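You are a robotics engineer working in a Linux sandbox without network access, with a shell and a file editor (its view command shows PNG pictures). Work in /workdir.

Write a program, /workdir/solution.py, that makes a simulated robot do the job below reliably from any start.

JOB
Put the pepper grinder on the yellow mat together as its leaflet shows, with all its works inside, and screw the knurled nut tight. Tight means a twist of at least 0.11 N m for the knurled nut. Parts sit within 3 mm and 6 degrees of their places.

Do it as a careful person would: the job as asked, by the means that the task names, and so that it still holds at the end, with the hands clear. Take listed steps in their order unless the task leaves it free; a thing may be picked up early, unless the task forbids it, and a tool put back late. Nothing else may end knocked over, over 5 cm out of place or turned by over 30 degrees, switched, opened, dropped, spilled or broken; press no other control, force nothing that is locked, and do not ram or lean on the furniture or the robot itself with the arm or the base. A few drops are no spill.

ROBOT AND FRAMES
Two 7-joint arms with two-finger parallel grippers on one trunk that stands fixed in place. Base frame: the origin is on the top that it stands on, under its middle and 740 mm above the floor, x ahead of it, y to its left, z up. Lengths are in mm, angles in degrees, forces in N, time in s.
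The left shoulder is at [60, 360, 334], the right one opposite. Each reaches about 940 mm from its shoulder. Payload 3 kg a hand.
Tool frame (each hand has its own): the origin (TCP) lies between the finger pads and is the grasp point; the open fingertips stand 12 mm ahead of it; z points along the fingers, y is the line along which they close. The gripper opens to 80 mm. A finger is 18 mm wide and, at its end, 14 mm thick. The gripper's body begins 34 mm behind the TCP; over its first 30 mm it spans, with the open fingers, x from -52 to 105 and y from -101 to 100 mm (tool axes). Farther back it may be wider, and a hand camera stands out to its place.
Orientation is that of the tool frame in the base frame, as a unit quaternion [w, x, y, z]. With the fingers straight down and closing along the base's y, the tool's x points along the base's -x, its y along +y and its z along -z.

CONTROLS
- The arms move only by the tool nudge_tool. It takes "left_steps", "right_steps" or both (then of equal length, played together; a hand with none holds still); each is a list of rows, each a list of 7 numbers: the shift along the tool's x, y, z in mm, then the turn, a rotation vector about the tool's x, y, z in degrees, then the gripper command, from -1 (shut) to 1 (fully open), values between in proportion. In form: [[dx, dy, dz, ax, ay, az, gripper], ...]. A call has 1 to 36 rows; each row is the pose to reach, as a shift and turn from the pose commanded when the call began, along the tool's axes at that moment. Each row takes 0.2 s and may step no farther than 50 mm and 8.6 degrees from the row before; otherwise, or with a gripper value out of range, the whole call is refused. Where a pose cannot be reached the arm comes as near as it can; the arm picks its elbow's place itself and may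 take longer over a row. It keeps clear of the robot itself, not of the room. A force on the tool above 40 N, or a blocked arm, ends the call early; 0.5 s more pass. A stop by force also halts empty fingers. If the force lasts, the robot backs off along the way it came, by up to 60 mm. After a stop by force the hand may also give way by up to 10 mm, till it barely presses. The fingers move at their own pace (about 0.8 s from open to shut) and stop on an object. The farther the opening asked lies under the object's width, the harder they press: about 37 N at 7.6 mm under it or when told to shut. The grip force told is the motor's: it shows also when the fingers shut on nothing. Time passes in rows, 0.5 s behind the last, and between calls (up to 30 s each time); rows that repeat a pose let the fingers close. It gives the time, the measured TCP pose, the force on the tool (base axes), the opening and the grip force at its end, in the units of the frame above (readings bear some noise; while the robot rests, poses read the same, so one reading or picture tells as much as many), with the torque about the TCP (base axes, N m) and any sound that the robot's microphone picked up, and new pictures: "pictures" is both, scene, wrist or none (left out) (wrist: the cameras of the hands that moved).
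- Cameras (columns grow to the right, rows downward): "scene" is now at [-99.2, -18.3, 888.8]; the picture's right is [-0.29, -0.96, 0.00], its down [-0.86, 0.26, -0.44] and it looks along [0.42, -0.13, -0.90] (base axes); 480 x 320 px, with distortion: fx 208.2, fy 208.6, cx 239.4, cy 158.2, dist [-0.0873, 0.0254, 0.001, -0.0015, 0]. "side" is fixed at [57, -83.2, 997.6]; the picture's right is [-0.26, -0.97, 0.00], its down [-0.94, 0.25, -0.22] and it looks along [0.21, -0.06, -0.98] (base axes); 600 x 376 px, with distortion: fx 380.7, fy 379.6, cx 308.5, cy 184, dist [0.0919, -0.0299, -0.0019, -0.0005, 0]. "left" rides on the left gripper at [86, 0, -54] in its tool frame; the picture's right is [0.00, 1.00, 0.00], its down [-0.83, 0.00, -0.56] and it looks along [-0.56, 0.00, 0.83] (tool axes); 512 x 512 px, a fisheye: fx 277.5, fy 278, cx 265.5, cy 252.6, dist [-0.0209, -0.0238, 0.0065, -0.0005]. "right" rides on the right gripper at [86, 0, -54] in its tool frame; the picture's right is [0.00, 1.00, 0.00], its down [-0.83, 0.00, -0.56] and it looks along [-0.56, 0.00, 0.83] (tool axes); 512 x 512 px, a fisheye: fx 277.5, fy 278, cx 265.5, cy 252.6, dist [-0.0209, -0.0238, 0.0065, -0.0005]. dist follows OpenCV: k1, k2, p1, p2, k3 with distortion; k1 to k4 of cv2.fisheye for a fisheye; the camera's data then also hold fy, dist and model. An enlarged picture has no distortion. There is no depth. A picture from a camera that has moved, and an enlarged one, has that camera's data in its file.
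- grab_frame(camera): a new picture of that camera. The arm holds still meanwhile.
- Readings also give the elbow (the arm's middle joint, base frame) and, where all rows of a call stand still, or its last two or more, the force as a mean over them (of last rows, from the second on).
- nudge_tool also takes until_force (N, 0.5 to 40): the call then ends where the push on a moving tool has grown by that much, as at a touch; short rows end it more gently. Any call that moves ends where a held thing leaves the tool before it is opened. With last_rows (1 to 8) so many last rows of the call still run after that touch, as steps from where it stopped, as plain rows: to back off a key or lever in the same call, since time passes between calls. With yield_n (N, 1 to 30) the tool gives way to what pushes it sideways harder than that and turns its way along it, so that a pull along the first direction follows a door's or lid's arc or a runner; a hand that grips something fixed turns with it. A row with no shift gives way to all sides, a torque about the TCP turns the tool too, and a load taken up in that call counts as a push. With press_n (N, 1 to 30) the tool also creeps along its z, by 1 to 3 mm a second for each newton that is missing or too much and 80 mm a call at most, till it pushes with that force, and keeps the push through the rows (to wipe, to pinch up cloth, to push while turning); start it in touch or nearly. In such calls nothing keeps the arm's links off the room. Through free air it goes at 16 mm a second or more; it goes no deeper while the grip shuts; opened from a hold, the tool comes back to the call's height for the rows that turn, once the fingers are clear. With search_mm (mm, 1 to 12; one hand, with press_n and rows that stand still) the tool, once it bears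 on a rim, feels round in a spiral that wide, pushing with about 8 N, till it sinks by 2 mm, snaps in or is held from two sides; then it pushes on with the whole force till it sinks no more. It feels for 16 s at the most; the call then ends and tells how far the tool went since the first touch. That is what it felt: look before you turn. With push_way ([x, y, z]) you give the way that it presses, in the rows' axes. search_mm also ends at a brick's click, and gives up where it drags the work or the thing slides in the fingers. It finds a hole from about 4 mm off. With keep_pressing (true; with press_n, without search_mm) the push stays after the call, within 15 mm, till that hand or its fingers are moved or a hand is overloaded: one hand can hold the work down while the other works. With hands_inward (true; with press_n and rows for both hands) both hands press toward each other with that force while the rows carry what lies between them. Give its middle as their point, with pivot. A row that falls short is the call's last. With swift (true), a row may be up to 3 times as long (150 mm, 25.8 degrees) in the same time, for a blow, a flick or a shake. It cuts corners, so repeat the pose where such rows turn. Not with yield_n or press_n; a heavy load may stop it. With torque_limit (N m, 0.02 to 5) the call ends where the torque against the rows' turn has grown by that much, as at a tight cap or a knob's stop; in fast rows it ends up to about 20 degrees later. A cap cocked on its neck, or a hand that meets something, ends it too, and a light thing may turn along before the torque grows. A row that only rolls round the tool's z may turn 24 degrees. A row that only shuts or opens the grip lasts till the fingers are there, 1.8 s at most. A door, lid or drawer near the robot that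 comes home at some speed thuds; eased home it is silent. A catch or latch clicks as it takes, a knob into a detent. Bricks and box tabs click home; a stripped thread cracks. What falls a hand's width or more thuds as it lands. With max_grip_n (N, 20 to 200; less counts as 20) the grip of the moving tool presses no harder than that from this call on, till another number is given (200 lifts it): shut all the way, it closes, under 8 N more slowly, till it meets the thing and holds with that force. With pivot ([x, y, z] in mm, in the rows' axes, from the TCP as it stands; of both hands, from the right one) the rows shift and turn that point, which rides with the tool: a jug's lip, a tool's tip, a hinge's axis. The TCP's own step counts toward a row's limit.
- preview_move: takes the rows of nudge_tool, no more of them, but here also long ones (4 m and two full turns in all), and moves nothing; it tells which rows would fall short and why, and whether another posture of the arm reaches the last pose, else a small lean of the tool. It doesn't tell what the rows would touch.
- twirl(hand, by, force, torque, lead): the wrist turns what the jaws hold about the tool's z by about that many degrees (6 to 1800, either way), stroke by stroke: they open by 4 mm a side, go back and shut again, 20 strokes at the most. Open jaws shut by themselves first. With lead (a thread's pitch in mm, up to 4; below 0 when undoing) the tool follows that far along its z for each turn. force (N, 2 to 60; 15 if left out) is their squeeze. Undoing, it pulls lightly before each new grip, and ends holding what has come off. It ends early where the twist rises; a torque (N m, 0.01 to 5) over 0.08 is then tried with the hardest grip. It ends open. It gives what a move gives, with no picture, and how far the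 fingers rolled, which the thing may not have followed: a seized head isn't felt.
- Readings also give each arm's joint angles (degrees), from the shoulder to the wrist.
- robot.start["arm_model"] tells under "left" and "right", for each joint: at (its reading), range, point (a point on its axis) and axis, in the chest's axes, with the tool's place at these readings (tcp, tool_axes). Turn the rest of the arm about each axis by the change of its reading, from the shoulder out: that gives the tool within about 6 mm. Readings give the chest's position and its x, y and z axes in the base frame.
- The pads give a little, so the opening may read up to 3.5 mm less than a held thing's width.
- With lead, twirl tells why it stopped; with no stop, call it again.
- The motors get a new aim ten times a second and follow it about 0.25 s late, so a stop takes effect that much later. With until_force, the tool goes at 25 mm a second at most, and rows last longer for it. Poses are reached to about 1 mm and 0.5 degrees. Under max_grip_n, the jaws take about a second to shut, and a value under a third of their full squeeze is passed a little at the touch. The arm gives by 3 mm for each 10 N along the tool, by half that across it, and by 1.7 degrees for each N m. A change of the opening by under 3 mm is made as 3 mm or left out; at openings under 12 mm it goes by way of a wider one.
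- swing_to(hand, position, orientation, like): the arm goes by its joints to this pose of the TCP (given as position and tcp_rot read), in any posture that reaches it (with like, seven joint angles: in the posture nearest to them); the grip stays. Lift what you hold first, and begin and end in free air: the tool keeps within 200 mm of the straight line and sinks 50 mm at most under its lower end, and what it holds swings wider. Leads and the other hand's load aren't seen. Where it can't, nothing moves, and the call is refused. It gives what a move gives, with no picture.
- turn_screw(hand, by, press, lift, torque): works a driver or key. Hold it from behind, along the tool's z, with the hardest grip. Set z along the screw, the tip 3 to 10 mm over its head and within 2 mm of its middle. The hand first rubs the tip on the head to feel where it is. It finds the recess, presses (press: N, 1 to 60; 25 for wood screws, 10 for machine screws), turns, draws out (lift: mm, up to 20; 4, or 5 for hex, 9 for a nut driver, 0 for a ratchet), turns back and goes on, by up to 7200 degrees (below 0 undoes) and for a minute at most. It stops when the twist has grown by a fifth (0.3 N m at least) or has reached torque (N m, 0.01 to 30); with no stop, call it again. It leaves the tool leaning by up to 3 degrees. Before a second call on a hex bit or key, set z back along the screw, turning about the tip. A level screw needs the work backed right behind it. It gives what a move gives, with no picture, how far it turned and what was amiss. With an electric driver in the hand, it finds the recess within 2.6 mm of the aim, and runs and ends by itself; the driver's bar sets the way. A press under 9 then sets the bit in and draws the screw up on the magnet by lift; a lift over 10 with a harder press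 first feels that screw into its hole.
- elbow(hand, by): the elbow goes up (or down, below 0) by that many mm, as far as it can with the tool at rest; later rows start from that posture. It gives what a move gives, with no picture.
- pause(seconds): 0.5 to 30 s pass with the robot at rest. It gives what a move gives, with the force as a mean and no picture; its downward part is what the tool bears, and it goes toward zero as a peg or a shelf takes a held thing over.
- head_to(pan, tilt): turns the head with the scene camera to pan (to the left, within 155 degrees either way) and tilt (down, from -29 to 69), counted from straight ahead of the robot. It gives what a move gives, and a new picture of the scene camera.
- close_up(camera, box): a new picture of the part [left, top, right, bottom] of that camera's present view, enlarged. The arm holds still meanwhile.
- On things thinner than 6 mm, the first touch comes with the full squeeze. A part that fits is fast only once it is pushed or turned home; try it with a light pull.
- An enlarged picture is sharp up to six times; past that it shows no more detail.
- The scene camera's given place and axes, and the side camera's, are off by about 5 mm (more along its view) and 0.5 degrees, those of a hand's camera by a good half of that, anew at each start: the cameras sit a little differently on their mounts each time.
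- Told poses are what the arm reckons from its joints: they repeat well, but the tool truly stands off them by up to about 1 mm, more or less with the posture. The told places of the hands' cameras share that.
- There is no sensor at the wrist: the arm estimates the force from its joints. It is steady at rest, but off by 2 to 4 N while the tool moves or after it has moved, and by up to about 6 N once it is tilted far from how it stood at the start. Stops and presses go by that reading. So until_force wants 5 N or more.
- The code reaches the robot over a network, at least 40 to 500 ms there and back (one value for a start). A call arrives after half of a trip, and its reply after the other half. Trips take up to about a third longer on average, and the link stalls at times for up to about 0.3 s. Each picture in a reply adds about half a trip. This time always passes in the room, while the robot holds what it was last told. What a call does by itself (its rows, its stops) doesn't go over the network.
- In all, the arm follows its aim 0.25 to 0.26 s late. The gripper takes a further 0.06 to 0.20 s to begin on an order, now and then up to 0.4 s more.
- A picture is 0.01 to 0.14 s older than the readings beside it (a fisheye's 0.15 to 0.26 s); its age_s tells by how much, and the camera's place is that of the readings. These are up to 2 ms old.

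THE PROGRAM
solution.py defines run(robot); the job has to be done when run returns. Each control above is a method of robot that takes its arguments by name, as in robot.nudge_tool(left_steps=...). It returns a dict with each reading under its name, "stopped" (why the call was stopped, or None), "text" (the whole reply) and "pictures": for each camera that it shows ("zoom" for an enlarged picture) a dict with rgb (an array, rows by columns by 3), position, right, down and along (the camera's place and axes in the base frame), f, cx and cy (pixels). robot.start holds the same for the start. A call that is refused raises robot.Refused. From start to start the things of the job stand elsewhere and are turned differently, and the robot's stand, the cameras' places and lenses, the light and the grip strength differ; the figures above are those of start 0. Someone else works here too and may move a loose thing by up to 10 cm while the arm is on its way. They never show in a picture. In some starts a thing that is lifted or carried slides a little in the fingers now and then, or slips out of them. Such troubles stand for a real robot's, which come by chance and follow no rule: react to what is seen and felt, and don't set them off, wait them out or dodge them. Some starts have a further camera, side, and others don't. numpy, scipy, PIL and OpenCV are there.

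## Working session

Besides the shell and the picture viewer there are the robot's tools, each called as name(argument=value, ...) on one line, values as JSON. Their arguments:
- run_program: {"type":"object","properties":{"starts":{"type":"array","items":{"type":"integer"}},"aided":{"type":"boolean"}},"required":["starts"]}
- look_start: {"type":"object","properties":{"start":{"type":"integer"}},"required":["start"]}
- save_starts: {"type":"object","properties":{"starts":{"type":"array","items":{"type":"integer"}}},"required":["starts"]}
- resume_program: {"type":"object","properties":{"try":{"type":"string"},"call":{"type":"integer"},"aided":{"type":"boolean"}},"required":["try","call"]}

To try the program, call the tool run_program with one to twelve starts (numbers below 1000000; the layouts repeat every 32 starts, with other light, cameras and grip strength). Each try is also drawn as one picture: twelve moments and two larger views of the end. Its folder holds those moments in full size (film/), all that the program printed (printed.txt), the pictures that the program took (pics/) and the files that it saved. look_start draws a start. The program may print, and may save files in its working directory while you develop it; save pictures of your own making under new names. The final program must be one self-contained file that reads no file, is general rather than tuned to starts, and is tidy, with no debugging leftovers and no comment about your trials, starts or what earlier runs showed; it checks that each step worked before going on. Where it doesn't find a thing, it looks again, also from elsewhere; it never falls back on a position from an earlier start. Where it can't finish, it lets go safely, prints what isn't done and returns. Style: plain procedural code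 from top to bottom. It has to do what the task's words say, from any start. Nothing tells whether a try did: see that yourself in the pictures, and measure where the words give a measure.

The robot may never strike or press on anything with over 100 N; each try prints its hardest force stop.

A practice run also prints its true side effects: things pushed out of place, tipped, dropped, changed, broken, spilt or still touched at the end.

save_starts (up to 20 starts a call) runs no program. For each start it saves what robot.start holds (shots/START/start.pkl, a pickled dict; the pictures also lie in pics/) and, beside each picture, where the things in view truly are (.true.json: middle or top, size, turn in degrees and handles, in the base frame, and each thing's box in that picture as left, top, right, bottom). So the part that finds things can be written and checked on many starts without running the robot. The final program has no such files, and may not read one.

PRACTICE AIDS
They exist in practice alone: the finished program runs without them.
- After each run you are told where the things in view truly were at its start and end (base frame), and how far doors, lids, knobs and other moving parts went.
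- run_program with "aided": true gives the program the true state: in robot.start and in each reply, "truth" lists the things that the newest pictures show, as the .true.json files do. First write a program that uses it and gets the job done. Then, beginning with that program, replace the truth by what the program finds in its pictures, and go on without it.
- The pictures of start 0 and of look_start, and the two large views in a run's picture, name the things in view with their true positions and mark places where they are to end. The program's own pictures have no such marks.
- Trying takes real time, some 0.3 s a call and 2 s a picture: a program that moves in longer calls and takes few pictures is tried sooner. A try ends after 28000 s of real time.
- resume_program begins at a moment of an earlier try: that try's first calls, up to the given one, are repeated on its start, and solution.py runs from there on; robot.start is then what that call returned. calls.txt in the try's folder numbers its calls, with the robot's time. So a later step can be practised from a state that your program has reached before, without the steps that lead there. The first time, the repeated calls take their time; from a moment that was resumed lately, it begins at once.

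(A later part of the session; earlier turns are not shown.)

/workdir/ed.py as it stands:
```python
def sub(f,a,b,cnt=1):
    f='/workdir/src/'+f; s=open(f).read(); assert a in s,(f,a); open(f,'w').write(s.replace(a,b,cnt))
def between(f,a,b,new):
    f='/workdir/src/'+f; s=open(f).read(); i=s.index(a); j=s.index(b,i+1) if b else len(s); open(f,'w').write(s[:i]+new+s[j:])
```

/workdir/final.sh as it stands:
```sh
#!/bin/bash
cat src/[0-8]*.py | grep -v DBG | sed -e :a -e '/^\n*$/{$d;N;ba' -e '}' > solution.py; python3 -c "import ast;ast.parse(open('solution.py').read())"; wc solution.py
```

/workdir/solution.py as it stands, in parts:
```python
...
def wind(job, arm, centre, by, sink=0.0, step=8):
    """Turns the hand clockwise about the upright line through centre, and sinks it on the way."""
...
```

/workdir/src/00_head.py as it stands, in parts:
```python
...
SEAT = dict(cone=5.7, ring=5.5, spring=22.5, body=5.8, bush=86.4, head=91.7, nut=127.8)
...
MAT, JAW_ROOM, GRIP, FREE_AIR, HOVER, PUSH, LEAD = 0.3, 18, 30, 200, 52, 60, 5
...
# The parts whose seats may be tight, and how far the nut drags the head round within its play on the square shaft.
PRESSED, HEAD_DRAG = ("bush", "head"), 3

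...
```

```bash
cd /workdir && cat src/20_move.py src/55_thread.py src/60_nut.py
```

```text
# ---------------------------------------------------------------- moving the arms

def take_readings(job, reply):
    for arm in job.arms.values():
        if arm.name + "_position" in reply:
            arm.position = np.array(reply[arm.name + "_position"], float)
            arm.measured_rot = Rot.from_quat(np.roll(reply[arm.name + "_tcp_rot"], -1)).as_matrix()
            arm.joints = np.array(reply[arm.name + "_joint angles"], float)
            arm.force = np.array(reply[arm.name + "_ft_force"], float)
            arm.torque = np.array(reply[arm.name + "_wrist_torque"], float)
            arm.opening = reply[arm.name + "_opening"]
    return reply


def make_job(robot):
    """The state that the steps share. An arm's aim and rot are its commanded pose."""
    start = robot.start
    job = SimpleNamespace(robot=robot, arms={}, places={}, done=["spindle"], mat=None, leaflet=[np.inf], looks=0,
                          spindle_yaw=0.0, in_vain=[], venturing=False)
    for name in ("right", "left"):
        model = {key: np.array(value, float) for key, value in start["arm_model"][name].items()}
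        chest, chest_axes = np.array(start["chest position"], float), np.array(start["chest axes"], float).T
        job.arms[name] = SimpleNamespace(name=name, model=model, chest=chest, chest_axes=chest_axes, jaws=80.0, load=None,
                                         shoulder=chest + chest_axes @ model["point"][0], lens=start["pictures"][name],
                                         mount=np.zeros(6), mount_doubt=MOUNT_DOUBT, way=None)
    take_readings(job, start)
    for arm in job.arms.values():
        arm.aim, arm.rot = arm.position, arm.measured_rot
    return job


def row_to(arm, position, rot):
    turn = Rot.from_matrix(arm.rot.T @ rot).as_rotvec(degrees=True)
    return [*map(float, (position - arm.aim) @ arm.rot), *map(float, turn), float(arm.jaws / 40 - 1)]


def mind_load(arm, reply):
    if arm.load is not None and (arm.opening < arm.load.width - 4 or "left the tool" in str(reply["stopped"])):
        name, arm.load = arm.load.name, None
        raise Retry(f"the {name} slipped out of the fingers")


def play(job, arm, rows, position, rot, **options):
    """Plays rows that end at this pose. Tells whether the tool got there, give or take the arm's yield."""
    begin = arm.aim
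    reply = take_readings(job, job.robot.nudge_tool(**{arm.name + "_steps": rows}, **options))
    near = np.linalg.norm(arm.position - position) < 5 + 0.4 * np.linalg.norm(arm.force)
    arrived = near and not reply["stopped"] and Rot.from_matrix(rot.T @ arm.measured_rot).magnitude() < 0.05
    if arrived:
        arm.aim, arm.rot = position, rot
    else:
        line = position - begin
        arm.aim = begin + line * np.dot(arm.position - begin, line) / max(np.dot(line, line), 1e-6)
        if np.linalg.norm(arm.aim - arm.position) > 3 or Rot.from_matrix(arm.rot.T @ arm.measured_rot).magnitude() > 0.015:
            arm.aim, arm.rot = arm.position, arm.measured_rot
    mind_load(arm, reply)
    return arrived


def travel(job, arm, path, rots, step=30, **options):
    """Moves the tool through some poses along straight lines. Tells whether it got there."""
    rows = [np.array(row_to(arm, arm.aim, arm.rot))]
    for position, rot in zip(path, rots):
        row = np.array(row_to(arm, position, rot))
        count = max(np.linalg.norm((row - rows[-1])[:3]) / step, np.linalg.norm((row - rows[-1])[3:6]) / 7)
        rows += list(np.linspace(rows[-1], row, 1 + int(np.clip(np.ceil(count), 1, 36 // len(path))))[1:])
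    return play(job, arm, np.array(rows[1:]).tolist(), np.array(path[-1], float), rots[-1], **options)


def slide(job, arm, position, rot=None, **options):
    return travel(job, arm, [np.array(position, float)], [arm.rot if rot is None else rot], **options)


def wind(job, arm, centre, by, sink=0.0, step=8):
    """Turns the hand clockwise about the upright line through centre, and sinks it on the way."""
    rows = []
    for share in np.linspace(0, 1, int(np.ceil(abs(by) / step)) + 1)[1:]:
        position = centre + spin(-by * share) @ (arm.aim - centre) - sink * share * UP
        rows.append(row_to(arm, position, arm.rot))
        rows[-1][3:6] = map(float, -by * share * arm.rot[2])
    return play(job, arm, rows, position, spin(-by) @ arm.rot)


def set_jaws(job, arm, opening, **options):
    arm.jaws = float(np.clip(opening, 0, 80))
    play(job, arm, [row_to(arm, arm.aim, arm.rot)] * 2, arm.aim, arm.rot, **options)


def in_reach(job, arm, way):
    """Asks the robot whether the tool can follow a way from where it stands."""
    rows = [row_to(arm, position, rot) for position, rot in zip(way.path[1:], way.rots[1:])]
    return "fall short" not in job.robot.preview_move(**{arm.name + "_steps": rows})["text"]


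def swing_once(job, arm, position, rot, posture):
    orientation = np.roll(Rot.from_matrix(rot).as_quat(), 1)
    try:
        reply = job.robot.swing_to(hand=arm.name, position=[*map(float, position)], orientation=[*map(float, orientation)],
                                   like=[*map(float, posture)])
    except job.robot.Refused:
        return False
    take_readings(job, reply)
    arrived = np.linalg.norm(arm.position - position) < 5 and Rot.from_matrix(rot.T @ arm.measured_rot).magnitude() < 0.04
    arm.aim, arm.rot = (np.array(position, float), rot) if arrived else (arm.position, arm.measured_rot)
    mind_load(arm, reply)
    return arrived


def swing(job, arm, position, rot, posture):
    """Goes by the joints to a pose in free air, in stages if the robot finds no way in one. Tells whether it got there."""
    for _ in range(5):
        if swing_once(job, arm, position, rot, posture):
            return True
        stages = arm.joints + np.outer([0.5, 0.25, 0.12], posture - arm.joints)
        _, _, places, rots = chain(arm, stages)
        free = (places[:, 2] > min(arm.position[2], position[2]) - 15) & (gap_to_leaflet(job, places) > 60)
        worth = np.abs(stages - arm.joints).max(1) > 10
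        if not any(swing_once(job, arm, places[k], rots[k], stages[k]) for k in np.flatnonzero(free & worth)):
            break
    return False


def enter(job, arm, ways):
    """Goes to the first stop of the best way that the robot itself finds in reach. Tells whether there was one."""
    for way in ways[:12]:
        leave(job, arm)
        if swing(job, arm, way.path[0], way.rots[0], way.posture) and in_reach(job, arm, way):
            arm.way = way
            if travel(job, arm, way.path[1:LEAD + 1], way.rots[1:LEAD + 1], until_force=12):
                return True
            if np.linalg.norm(arm.force) > 9:
                raise Retry("the hand met something on its way down")
    leave(job, arm)
    return False


def leave(job, arm):
    """Goes straight up to the first stop of the way that the arm is on, and from there back into free air."""
    way = arm.way
    if way is not None:
        if arm.aim[2] < way.path[LEAD, 2] - 1:
            slide(job, arm, [*arm.aim[:2], way.path[LEAD, 2]], step=15)
        here = np.abs(way.path[:LEAD + 1, 2] - arm.aim[2])[::-1].argmin()
        back = slice(max(LEAD - here - 1, 0), None, -1)
        travel(job, arm, way.path[back], way.rots[back] @ way.rots[LEAD - here].T @ arm.rot)
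        arm.way = None


def go_to(job, arm, poses):
    """Goes to the easiest of these poses in free air. Tells whether one was in reach."""
    leave(job, arm)
    index, tracks, strains = follow(arm, np.array([[place] for place, _ in poses], float), np.array([[rot] for _, rot in poses]))
    return any(swing(job, arm, *poses[index[k]], tracks[k, 0]) for k in np.argsort(strains)[:6])


# ---------------------------------------------------------------- putting the parts on the spindle

def spindle_tip(job):
    pose = job.places["spindle"]
    return pose[:3] + turn_of(pose[3:])[:, 2] * TIP


def seated_pose(job, name):
    spindle = job.places["spindle"]
    return np.array([*spindle[:2], spindle[2] + SEAT[name], 0, 0, spindle[5]])


def move_grinder(job, pose):
    """Notes a new place of the spindle, and of all that is on it."""
    job.places["spindle"], job.spindle_yaw = pose, pose[5]
    job.places.update({name: seated_pose(job, name) for name in job.done[1:]})


def look_at_spindle(job, arm, stops):
    """Measures the spindle's tip anew, from these places of the hand."""
    spindle, views = job.places["spindle"] * [1, 1, 0, 0, 0, 1] + [0, 0, MAT, 0, 0, 0], []
    for stop in stops:
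        slide(job, arm, stop, until_force=12)
        views.append(close_look(job, arm, column(9, 112, 136) + spindle[:3]))
    seen = fit_any_yaw("spindle", views, spindle, [1.5, 1.5, 0.7, 0.1, 0.1, 3], arm.mount)
    if seen.found.min() < 0.3:
        raise Retry("the spindle is not where it was")
    move_grinder(job, seen.pose)


def over_grinder(job, arm, lowest):
    """Brings the empty hand upright over the grinder, on a way that leads down to this height."""
    spindle, ways = job.places["spindle"], []
    for yaw in spindle[5] + np.arange(0, 360, 90):
        rot = tool_axes(yaw)
        stops = [spindle[:3] + 165 * UP + 20 * rot[:, 0], spindle[:3] + 165 * UP, spindle[:3] + lowest * UP]
        ways.append(way_down(arm, stops, rot, FREE_AIR + 15))
    arm.jaws = 80
    if not enter(job, arm, rank(job, arm, ways, hand_boxes(80), obstacles(job, list(SHAPES)))):
        raise GiveUp("the grinder is out of reach")


def is_seated(job, arm, name, slack=3.0, least=IN_SIGHT):
    """Looks whether a part sits in its place on the spindle."""
    over_grinder(job, arm, 160)
    look_at_spindle(job, arm, arm.way.path[LEAD:LEAD + 1])
    pose = seated_pose(job, name)
    seen = look_at(job, arm, name, pose, [0.5, 0.5, 3, 1.5, 1.5, 3])
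    return seen.found[0] > least and abs(seen.pose[2] - pose[2]) < slack


def look_before_pressing(job, arm, name):
    """Measures where the grinder stands: by the spindle's tip, or by the head, which may all but hide the tip."""
    if name != "head":
        return look_at_spindle(job, arm, arm.way.path[LEAD:LEAD + 2])
    seen = look_at(job, arm, name, seated_pose(job, name), [1.5, 1.5, 3, 1.5, 1.5, 3])
    if seen.found[0] < 2 * IN_SIGHT:
        raise Retry("the head is not where it was")
    move_grinder(job, np.array([*seen.pose[:2], *job.places["spindle"][2:]]))


def press_home(job, arm, name):
    """Presses a part into its seat with the fingertips on either side of the shaft; twisting the bush centres the body."""
    height = SEAT[name] + size_of(name)[1] + 12
    over_grinder(job, arm, height)
    look_before_pressing(job, arm, name)
    home = job.places["spindle"][:3] + height * UP
    set_jaws(job, arm, 14)
    slide(job, arm, home + 12 * UP, step=4, until_force=10)
    slide(job, arm, home + 2 * UP, step=1.5)
    for force in (7, 10, 20, 26, 31):
        slide(job, arm, [*home[:2], arm.position[2] - force / STIFFNESS - 1], step=1.5)
        print('DBG press', name, force, arm.position[2] - home[2], arm.force, RAW.get(name, {}).get('foot_top_z'))
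        down = arm.position[2] < home[2] + 0.9
        if down and max(force, arm.force[2]) > 17:
            break
        if name == "bush" and not down:
            for by in (35, -70, 35):
                wind(job, arm, arm.aim, by)
    slide(job, arm, home + 8 * UP, step=3)


def ways_on(job, arm):
    """Ways that carry the load past two places for a look at the spindle, over it, and down as far as the hand can go."""
    name, spindle, tip, level = arm.load.name, job.places["spindle"], spindle_tip(job), upright(arm)
    if not will_thread(name, -np.degrees(np.arcsin(level[2, 0]))):
        return []
    keyed = "square" in SHAPES[name]
    turns = spindle[5] - load_pose(arm, level)[5] + np.arange(0, 360, 90) if keyed else np.arange(0, 360, 20)
    lowest = spindle[:3] + max(SEAT[name], LOWEST.get(name, 0)) * UP
    shaft = column(3, 100, TIP) + spindle[:3]
    while gap_to_points(lowest - level @ arm.load.foot, level, np.array(HAND_BOXES, float), shaft) < 2.5:
        lowest = lowest + UP
    ways = []
    for rot in (spin(turn) @ level for turn in turns):
        over, camera = tip + 15 * UP - rot @ arm.load.foot, rot @ CAMERA_PLACE * [1, 1, 0]
        aside = over - camera * max(1 - 20 / np.linalg.norm(camera), (size_of(name)[0] + 18) / np.linalg.norm(camera))
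        stops = [aside - 18 * rot[:, 1], aside + 18 * rot[:, 1], *np.linspace(over, lowest - rot @ arm.load.foot, 4)]
        off_mat = max(0, 40 - inside_mat(job, aside))
        ways.append(way_down(arm, stops, rot, FREE_AIR + over[2] - TIP - 15, off_mat / 15))
        ways[-1].depth = tip[2] - lowest[2]
    ways = rank(job, arm, ways, loaded_boxes(arm), obstacles(job, job.done))
    return [way for way in ways if name != "nut" or room_to_wind(arm, way.posture) > 200]


def line_up(job, arm):
    """Brings the load over the spindle's tip, both newly measured. Returns the TCP's place for the load on the tip."""
    look_at_spindle(job, arm, arm.way.path[LEAD:LEAD + 2])
    check_load(job, arm)
    rot = upright(arm)
    if "square" in SHAPES[arm.load.name]:
        rot = spin((job.places["spindle"][5] - load_pose(arm)[5] + 45) % 90 - 45) @ rot
    slide(job, arm, spindle_tip(job) + 12 * UP - rot @ arm.load.foot, rot, until_force=8)
    return spindle_tip(job) - rot @ arm.load.foot


def thread(job, arm):
    """Threads the load on the spindle, lowers it as far as the hand or a tight seat allows, and lets it go."""
    name = arm.load.name
    for dx, dy in PROBES:
        aim = line_up(job, arm) + [dx, dy, 0]
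        slide(job, arm, aim + 4 * UP, until_force=8)
        slide(job, arm, aim - arm.way.depth * UP, step=2.5, until_force=7)
        print('DBG insert', name, (dx, dy), 'depth', aim[2] - arm.position[2], 'of', arm.way.depth, arm.force)
        if aim[2] - arm.position[2] > arm.way.depth - (6.5 if name in PRESSED else 2.5):
            if name == "head":
                wind(job, arm, arm.aim + arm.rot @ arm.load.foot, -HEAD_DRAG)
            return let_go(job, arm)
        slide(job, arm, [*arm.aim[:2], aim[2] + 15], step=5)
    raise Retry(f"the {name} doesn't go on in this grip")


def carry_to_spindle(job, arm, name):
    """Takes a part in a grip that will do at the spindle, and goes to the first stop of a way there."""
    for _ in range(5):
        if not take(job, arm, name):
            clear_way_to(job, arm, name)
        elif arm.load.tilt < STANDING and enter(job, arm, ways_on(job, arm)):
            return
        else:
            set_down(job, arm)
    raise GiveUp(f"the {name} can't be brought to the spindle")


# ---------------------------------------------------------------- screwing the nut down

def room_to_wind(arm, joints):
    """How far the wrist can still roll clockwise in a posture."""
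    low, high = arm.model["range"][6]
    return (high - joints[6] if arm.model["axis"][6] @ arm.model["tool_axes"][2] > 0 else joints[6] - low) - 14


def start_nut(job, arm):
    """Sets the nut in the hand on the spindle's tip and gives it its first turn."""
    aim = line_up(job, arm)
    slide(job, arm, aim + 3 * UP, until_force=8)
    slide(job, arm, aim - 6 * UP, step=1.5, until_force=6)
    print('DBG nut depth', aim[2] - arm.position[2], arm.force)
    slide(job, arm, arm.aim - 1.5 * UP, step=1)
    by = min(room_to_wind(arm, arm.joints), STROKE)
    wind(job, arm, arm.aim + arm.rot @ arm.load.foot, by, by / 360 * PITCH)
    slide(job, arm, [*arm.aim[:2], arm.position[2]])
    job.places["nut"] = load_pose(arm)
    let_go(job, arm)


def nut_grip(job):
    """Where the TCP goes to grip the nut on the spindle, with the fingertips well clear of the head."""
    nut = job.places["nut"]
    return np.array([*nut[:2], max(nut[2], MAT + SEAT["nut"]) + 17])


def look_at_nut(job, arm):
    """Rolls the open hand back for a new stroke and sees how far above its seat the nut is."""
    slide(job, arm, nut_grip(job), tool_axes(heading(-arm.rot[:, 0])))
    if room_to_wind(arm, arm.joints) < STROKE - 5:
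        wind(job, arm, arm.aim, room_to_wind(arm, arm.joints) - STROKE)
    seen = look_at(job, arm, "nut", job.places["nut"] * [1, 1, 1, 0, 0, 0], [1.2, 1.2, 1, 0.1, 0.1, 1])
    if seen.found[0] < 0.4:
        view = close_look(job, arm, column(20, 0, 18) + job.places["nut"][:3])
        guesses = [(job.places["nut"] + [x, y, 0, 0, 0, 0]) * [1, 1, 1, 0, 0, 0] for x, y in product((0, -5, 5), repeat=2)]
        seen = best_fit("nut", [view], guesses, [2, 2, 0.7, 0.1, 0.1, 1], arm.mount)
    if seen.found[0] < 0.3:
        raise Retry("the nut is not on the spindle")
    job.places["spindle"][:2] = seen.pose[:2]
    move_grinder(job, job.places["spindle"])
    job.places["nut"] = seen.pose
    return seen.pose[2] - MAT - SEAT["nut"]


def twists_felt(job, arm):
    """Winds a stroke in short steps, for as long as the fingertips stay off the head; returns the twist at each."""
    twists = []
    for _ in range(STROKE // 20):
        wind(job, arm, arm.aim, 20, step=5)
        if arm.position[2] < MAT + SEAT["nut"] + 13.5:
            break
        lag = Rot.from_matrix(arm.measured_rot @ arm.rot.T).as_rotvec(degrees=True)[2]
        twists.append((2 * arm.torque[2] + lag / 1.7) / 3)
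        DBG.append((arm.torque[2], lag / 1.7, arm.force[2], arm.position[2]))
    print('DBG twist %.3f' % np.mean(twists[1:] or [0]), len(twists), 'tq,lag,F,z', np.mean(DBG[1:] or [0], 0), np.std(DBG[1:] or [0], 0), arm.position[2], 'spindle', TRUTH.get('spindle')); DBG.clear()
    return twists[1:]


def grip_nut(job, arm, sink):
    """Grips the nut and bears down on it, so that the mat keeps the grinder from turning along."""
    slide(job, arm, nut_grip(job))
    set_jaws(job, arm, 0, max_grip_n=200)
    if abs(arm.opening - WIDTH["nut"]) > 3.5:
        set_jaws(job, arm, WIDTH["nut"] + JAW_ROOM)
        raise Retry("the fingers didn't shut on the nut")
    slide(job, arm, arm.aim - sink * UP, step=2)


def release_nut(job, arm):
    slide(job, arm, [*arm.aim[:2], arm.position[2] + 0.5], step=3)
    set_jaws(job, arm, WIDTH["nut"] + JAW_ROOM)


def return_to_nut(job, arm):
    """Brings the open hand back to a nut that is already on the spindle."""
    over_grinder(job, arm, SEAT["nut"] + 17)
    seen = look_at(job, arm, "nut", seated_pose(job, "nut") + [0, 0, 3, 0, 0, 0], [2, 2, 3, 0.1, 0.1, 1])
    if seen.found[0] < 0.3:
        raise GiveUp("the knurled nut is nowhere to be seen")
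    job.places["nut"], arm.jaws = seen.pose, WIDTH["nut"] + JAW_ROOM
    slide(job, arm, nut_grip(job) + 20 * UP, until_force=8)


def tighten(job, arm, sink):
    """Winds a stroke with the hand open, then one on the nut. Returns the twist on the nut; None if the pads slid down it."""
    look_at_nut(job, arm)
    idle = twists_felt(job, arm)
    look_at_nut(job, arm)
    grip_nut(job, arm, sink)
    twists = twists_felt(job, arm)
    release_nut(job, arm)
    return np.mean(twists) - np.mean(idle) if min(len(twists), len(idle)) >= 8 else None


def surely_tight(twists):
    """Whether the last three or more strokes exceed the twist asked for by more than their mean may be off."""
    return any(np.mean(twists[-count:]) > TIGHT + TWIST_DOUBT / np.sqrt(count) for count in range(3, len(twists) + 1))


def screw_nut(job, arm):
    """Runs the nut down stroke by stroke, then tightens it against the grinder's grip on the mat."""
    for stroke in range(12):
        if look_at_nut(job, arm) < 0.6 and stroke > 6:
            break
        grip_nut(job, arm, 2.5)
        wind(job, arm, arm.aim, STROKE, STROKE / 360 * PITCH)
        release_nut(job, arm)
    twists, sink, deepest = [], 9.5, 12
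    for _ in range(12):
        twist = tighten(job, arm, sink)
        print('DBG net', twist, sink)
        if twist is None:
            sink = deepest = sink - 0.6
            continue
        twists.append(twist)
        if surely_tight(twists) and look_at_nut(job, arm) < 2:
            return
        sink = min(sink + 0.5 * (twist < TIGHT + TWIST_DOUBT), deepest)
    raise GiveUp("the knurled nut doesn't get tight")
```

```bash
cd /workdir && cat src/80_main.py src/54_room.py; cat lg.sh
```

```text
# ---------------------------------------------------------------- the job

def ready_spindle(job, arm):
    """Has the spindle stand where it can be worked on, as long as it can be moved. The bare spindle is measured."""
    bare = len(job.done) == 1
    for _ in range(4):
        spindle = job.places["spindle"]
        handy = "body" in job.done or handiness(job, arm, "spindle", spindle[None])[0] > (0 if bare else -25)
        if handy and tilt_of(spindle) < STANDING:
            return calibrate(job, arm) if bare else move_grinder(job, spindle)
        if take(job, arm, "spindle"):
            set_down(job, arm)
        else:
            clear_way_to(job, arm, "spindle")
    raise GiveUp("the spindle can't be brought to the mat")


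def put_on(job, arm, name):
    """Takes a part from the table and puts it on the spindle. One that isn't on the table has to be there already."""
    if name in job.places:
        carry_to_spindle(job, arm, name)
        (start_nut if name == "nut" else thread)(job, arm)
    elif name == "nut":
        return_to_nut(job, arm)
    elif not is_seated(job, arm, name, 12, 2 * IN_SIGHT):
        tip_grinder(job, arm, name)
        if not is_seated(job, arm, name, 12):
            raise GiveUp(f"the {name} is nowhere to be seen")


def fit_part(job, arm, name):
    """Brings a part to its place in the grinder, and sees that it is there."""
    put_on(job, arm, name)
    if name == "nut":
        return screw_nut(job, arm)
    if name in PRESSED:
        press_home(job, arm, name)
    if not is_seated(job, arm, name):
        raise Retry(f"the {name} is not in its place")


def work_on(job, arm, name):
    """Does the step for one part, anew from a look round whenever something turns out otherwise than expected."""
    job.in_vain, job.venturing = [], False
    for attempt in range(25):
        try:
            if arm.load is not None:
                set_down(job, arm)
            if attempt > 0 or name not in job.places:
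                look_round(job, arm)
            ready_spindle(job, arm)
            fit_part(job, arm, name)
            job.done.append(name)
            return move_grinder(job, job.places["spindle"])
        except Retry as trouble:
            print(f"Looking round again: {trouble}.")
    raise GiveUp(f"the {name} keeps going astray")


def lay_down(job, arm):
    """Lowers the load straight down till it meets something, and lets it go."""
    slide(job, arm, [*arm.aim[:2], 0], step=5, until_force=6)
    let_go(job, arm)


def rise(job, arm):
    leave(job, arm)
    slide(job, arm, [*arm.aim[:2], max(arm.aim[2], 300)], until_force=12)


def stand_clear(job, arm):
    """Puts down what the hand holds, if need be, and lifts the hand well away."""
    for step in (set_down, lay_down, rise):
        try:
            if step is rise or arm.load is not None:
                step(job, arm)
        except (GiveUp, Retry, job.robot.Refused) as trouble:
            print(f"While clearing away: {trouble}.")


def run(robot):
    job, arm = make_job(robot), None
    try:
        find_mat(job)
        arm = choose_arm(job)
        measure_mat(job, arm)
        for name in SEAT:
            work_on(job, arm, name)
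        print("The pepper grinder is put together and its nut is tight.")
    except (GiveUp, robot.Refused) as reason:
        print(f"Not finished: {reason}. Not fitted: {', '.join(name for name in SHAPES if name not in job.done)}.")
    if arm is not None:
        stand_clear(job, arm)
# ---------------------------------------------------------------- making room

def pushes(job, arm, name, without=()):
    """Ways that push a low or lying part toward open ground with the shut fingers, the best first."""
    pose, boxes, others, ways = job.places[name], hand_boxes(0), obstacles(job, [name, *without]), []
    points, middle = surface(name, pose), pose[:3] + turn_of(pose[3:])[:, 2] * min(size_of(name)[1] / 2, 43)
    heights = [0.5 * middle[2], 1.65 * middle[2]] if tilt_of(pose) > STANDING and name != "spindle" else [0.5 * middle[2]]
    for toward in range(0, 360, 20) if points[:, 2].max() < 60 else ():
        ahead = spin(toward)[:, 0]
        gain = np.diff(openness(job, arm, name, np.array([middle, middle + PUSH * ahead]))[1])[0]
        swept = (points[::2] + np.linspace(PUSH / 3, PUSH, 3)[:, None, None] * ahead).reshape(-1, 1, 3)
        stays_on = inside_mat(job, middle + PUSH * ahead) > min(30, inside_mat(job, middle))
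        if not stays_on or np.linalg.norm(swept - others, axis=2).min() < 7 or gap_to_leaflet(job, swept).min() < -4:
            continue
        outlook = next_grip_cost(job, arm, name, pose + np.append(0.8 * PUSH * ahead, [0, 0, 0]), np.inf)
        for turn, lean, height in product((0, 90, 180, 270), (0, -20, 20, -38, -52), heights):
            rot = tool_axes(toward + turn, lean)
            behind = [*middle[:2], height + hand_depth(rot, boxes[:4])] - np.arange(10, 130, 3)[:, None] * ahead
            place = next(place for place in behind if gap_to_points(place, rot, boxes[:4], points) > 5)
            if gap_to_points(place + 8 * ahead, rot, boxes[4:], points) > 2:
                stops = [place + HOVER * UP, place + HOVER / 2 * UP, *np.linspace(place, place + (PUSH + 8) * ahead, 3)]
                cost = abs(lean) / 20 + height / middle[2] - gain / 8 + outlook / 2
                ways.append(way_down(arm, stops, rot, FREE_AIR + place[2], cost))
                ways[-1].frees = outlook < 40
    return rank(job, arm, ways, boxes, others)


def push_aside(job, arm, name, ways):
    """Pushes a part along the best of these ways, if one is in reach."""
    arm.jaws = 0
    if enter(job, arm, ways):
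        if slide(job, arm, arm.way.path[LEAD + 2], step=5, until_force=8):
            slide(job, arm, arm.way.path[-1], step=3, until_force=10)
            slide(job, arm, arm.aim + 6 * unit(arm.way.path[-2] - arm.way.path[-1]))
        raise Retry(f"the {name} had to be pushed aside")


def grip_grinder(job, arm):
    """From the first stop of a way over the grinder, grips the spindle below its thread."""
    look_at_spindle(job, arm, arm.way.path[LEAD:LEAD + 2])
    if not slide(job, arm, job.places["spindle"][:3] + GRINDER_GRIP * UP, step=4, until_force=8):
        raise Retry("the fingers met something on the way to the spindle")
    set_jaws(job, arm, 0, max_grip_n=GRIP)


def tip_grinder(job, arm, name):
    """Tips the grinder over the rim of its foot and draws it back, which leaves a part that lay on the foot on the mat."""
    spindle, others, ways = job.places["spindle"], obstacles(job, [name, *job.done]), []
    for yaw, side in product(spindle[5] + np.arange(0, 360, 90), (-1, 1)):
        rots = np.array([tool_axes(yaw, side * lean) for lean in TIPPING])
        downhill = side * rots[0][:, 0]
        rim, end = spindle[:3] + FOOT_RADIUS * downhill, spindle[:3] - 35 * downhill
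        turns = rim + rots @ rots[0].T @ (spindle[:3] + GRINDER_GRIP * UP - rim)
        stops = [spindle[:3] + 165 * UP + 20 * rots[0][:, 0], spindle[:3] + 165 * UP, *turns, end + (GRINDER_GRIP + 2) * UP]
        way = way_down(arm, stops, rots[0], FREE_AIR + 15, -min(inside_mat(job, rim + 60 * downhill), 50) / 10)
        way.rots[LEAD + 2:-1], way.tipped = rots, rots[np.argmax(TIPPING)]
        room = np.linalg.norm(others[:, :2] - end[:2], axis=1).min() > FOOT_RADIUS + 3
        if room and handiness(job, arm, "spindle", end[None])[0] > -25 and not times_in_vain(job, way.tipped):
            ways.append(way)
    arm.jaws = WIDTH["spindle"] + JAW_ROOM
    if "body" not in job.done and len(job.in_vain) < 4 and enter(job, arm, rank(job, arm, ways, hand_boxes(arm.jaws), others)):
        job.in_vain.append(arm.way.tipped)
        grip_grinder(job, arm)
        travel(job, arm, arm.way.path[LEAD + 3:] + arm.aim - arm.way.path[LEAD + 2], arm.way.rots[LEAD + 3:], step=9)
        set_jaws(job, arm, 80)
        raise Retry(f"the {name} may have lain on the spindle's foot")


def drag_grinder(job, arm, way):
    """Slides the grinder over the mat and out of a way that it blocks, if there is room for that."""
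    begin, others = job.places["spindle"][:3], obstacles(job, job.done)[:, :2]
    spots = np.array([begin + far * spin(toward)[:, 0] for toward in range(0, 360, 15) for far in (30, 50, 70, 100, 130)])
    room = np.linalg.norm(np.linspace(begin, spots, 12)[2:, :, None, :2] - others, axis=3).min(2)
    blocks = [any(is_in_way(way, name, np.append(spot + SEAT.get(name, 0) * UP, [0, 0, 0]), 10) for name in job.done)
              for spot in spots]
    merit = np.minimum(room[-1], 120) - np.linalg.norm(spots - begin, axis=1) / 5
    free = (room.min(0) > FOOT_RADIUS + 3) & (handiness(job, arm, "spindle", spots) > 0) & ~np.array(blocks)
    if free.any():
        over_grinder(job, arm, GRINDER_GRIP)
        grip_grinder(job, arm)
        slide(job, arm, spots[free][merit[free].argmax()] + (GRINDER_GRIP + 2) * UP, step=4, until_force=12)
        set_jaws(job, arm, 80)
        raise Retry("the grinder had to make way")


def unblock(job, arm, name, plan):
    """Of the ways to a part that a plan finds with nothing about, takes the least blocked one and moves something out of it."""
    others, grinder = [other for other in job.places if other != name], job.done if len(job.done) > 1 else []
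    ways, stuck = plan(job, arm, name, others), set()
    for way in ways:
        blockers = [other for other in others if is_in_way(way, other, job.places[other], 3.5)]
        way.blockers = sorted({"grinder" if other in grinder else other for other in blockers})
        way.cost += 10 * len(way.blockers)
    for way, blocker in [(way, blocker) for way in best_first(ways)[:20] for blocker in way.blockers]:
        if blocker == "grinder":
            drag_grinder(job, arm, way)
        elif blocker not in stuck and take(job, arm, blocker):
            set_down(job, arm, way)
            raise Retry(f"the {blocker} had to make way")
        elif blocker not in stuck:
            push_aside(job, arm, blocker, [push for push in pushes(job, arm, blocker) if push.frees])
            stuck.add(blocker)


def clear_way_to(job, arm, name):
    """Does something about a part that can't be gripped. Whatever is done, the step is begun anew."""
    if name != "spindle" and np.linalg.norm((middle_of(name, job.places[name]) - job.places["spindle"][:3])[:2]) < FOOT_RADIUS:
        tip_grinder(job, arm, name)
    ways = pushes(job, arm, name)
    push_aside(job, arm, name, [way for way in ways if way.frees])
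    unblock(job, arm, name, grips)
    push_aside(job, arm, name, ways)
    unblock(job, arm, name, pushes)
    if job.venturing:
        raise GiveUp(f"the {name} is out of reach")
    job.venturing = True
    raise Retry(f"the {name} is hard to get at")


#!/bin/bash
grep -v "REFUSED\|DBG found\|DBG grinder\|survey [0-9]" runs/$1/log.txt | sed 's/np.float64//g; s/; the commanded pose.*//' | grep -v "${2:-zzzz}" | cut -c1-${3:-200}
```

```bash
cd /workdir && python3 - <<'E'
from ed import sub
sub('00_head.py','PRESSED, HEAD_DRAG = ("bush", "head"), 3','PRESSED, HEAD_DRAG = ("bush", "head"), 4')
sub('60_nut.py','''        wind(job, arm, arm.aim, 20, step=5)
        if arm.position[2] < MAT + SEAT["nut"] + 13.5:
            break
''','''        if not wind(job, arm, arm.aim, 20, step=5) or arm.position[2] < MAT + SEAT["nut"] + 13.5:
            break
''')
E
./final.sh; grep -n "DBG\|TRUTH\|RAW\|truth" solution.py; python3 -m pyflakes solution.py; cp solution.py old/final_v3.py; diff old/final_v2.py solution.py; ls runs | tail -8
```

```text
 1726 11519 88583 solution.py
49c49,52
< PROBES = [(0, 0, 0), (0, 0, 0), (1.2, 0, 3), (-1.2, 0, -3), (0, 1.2, 6), (0, -1.2, -6)]
---
> PROBES = 1.2 * np.array([(0, 0), (0, 0), (1, 0), (-1, 0), (0, 1), (0, -1), *CORNERS])
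> 
> # The parts whose seats may be tight, and how far the nut drags the head round within its play on the square shaft.
> PRESSED, HEAD_DRAG = ("bush", "head"), 4
1422,1427c1425,1440
< def press_bush(job, arm):
<     """Presses the guide bush home with the fingertips on either side of the shaft; twisting it centres the body."""
<     home = SEAT["bush"] + size_of("bush")[1] + 12
<     over_grinder(job, arm, home)
<     look_at_spindle(job, arm, arm.way.path[LEAD:LEAD + 2])
<     home = job.places["spindle"][:3] + home * UP
---
> def look_before_pressing(job, arm, name):
>     """Measures where the grinder stands: by the spindle's tip, or by the head, which may all but hide the tip."""
>     if name != "head":
>         return look_at_spindle(job, arm, arm.way.path[LEAD:LEAD + 2])
>     seen = look_at(job, arm, name, seated_pose(job, name), [1.5, 1.5, 3, 1.5, 1.5, 3])
>     if seen.found[0] < 2 * IN_SIGHT:
>         raise Retry("the head is not where it was")
>     move_grinder(job, np.array([*seen.pose[:2], *job.places["spindle"][2:]]))
> 
> 
> def press_home(job, arm, name):
>     """Presses a part into its seat with the fingertips on either side of the shaft; twisting the bush centres the body."""
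>     height = SEAT[name] + size_of(name)[1] + 12
>     over_grinder(job, arm, height)
>     look_before_pressing(job, arm, name)
>     home = job.places["spindle"][:3] + height * UP
1431c1444
<     for force in (7, 10, 20, 26, 32):
---
>     for force in (7, 10, 20, 26, 31):
1433c1446,1449
<         if arm.position[2] > home[2] + 0.9:
---
>         down = arm.position[2] < home[2] + 0.9
>         if down and max(force, arm.force[2]) > 17:
>             break
>         if name == "bush" and not down:
1436,1438c1452
<         elif max(force, arm.force[2]) > 17:
<             return slide(job, arm, home + 8 * UP, step=3)
<     raise GiveUp("the guide bush doesn't go home")
---
>     slide(job, arm, home + 8 * UP, step=3)
1476,1477c1490,1492
<     """Threads the load on the spindle, lowers it as far as the hand can go, and lets it slide home."""
<     for dx, dy, twist in PROBES:
---
>     """Threads the load on the spindle, lowers it as far as the hand or a tight seat allows, and lets it go."""
>     name = arm.load.name
>     for dx, dy in PROBES:
1479c1494
<         slide(job, arm, aim + 4 * UP, spin(twist) @ arm.rot, until_force=8)
---
>         slide(job, arm, aim + 4 * UP, until_force=8)
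1481c1496,1498
<         if aim[2] - arm.position[2] > arm.way.depth - 2.5:
---
>         if aim[2] - arm.position[2] > arm.way.depth - (6.5 if name in PRESSED else 2.5):
>             if name == "head":
>                 wind(job, arm, arm.aim + arm.rot @ arm.load.foot, -HEAD_DRAG)
1484c1501
<     raise GiveUp(f"the {arm.load.name} doesn't go on")
---
>     raise Retry(f"the {name} doesn't go on in this grip")
1548,1549c1565
<         wind(job, arm, arm.aim, 20, step=5)
<         if arm.position[2] < MAT + SEAT["nut"] + 13.5:
---
>         if not wind(job, arm, arm.aim, 20, step=5) or arm.position[2] < MAT + SEAT["nut"] + 13.5:
1653,1654c1669,1670
<     if name == "bush":
<         press_bush(job, arm)
---
>     if name in PRESSED:
>         press_home(job, arm, name)
062_start65
063_start65
064_start65
065_start65
066_start28
067_start65
067_start7
067_start71
python3.13: No module named pyflakes
```

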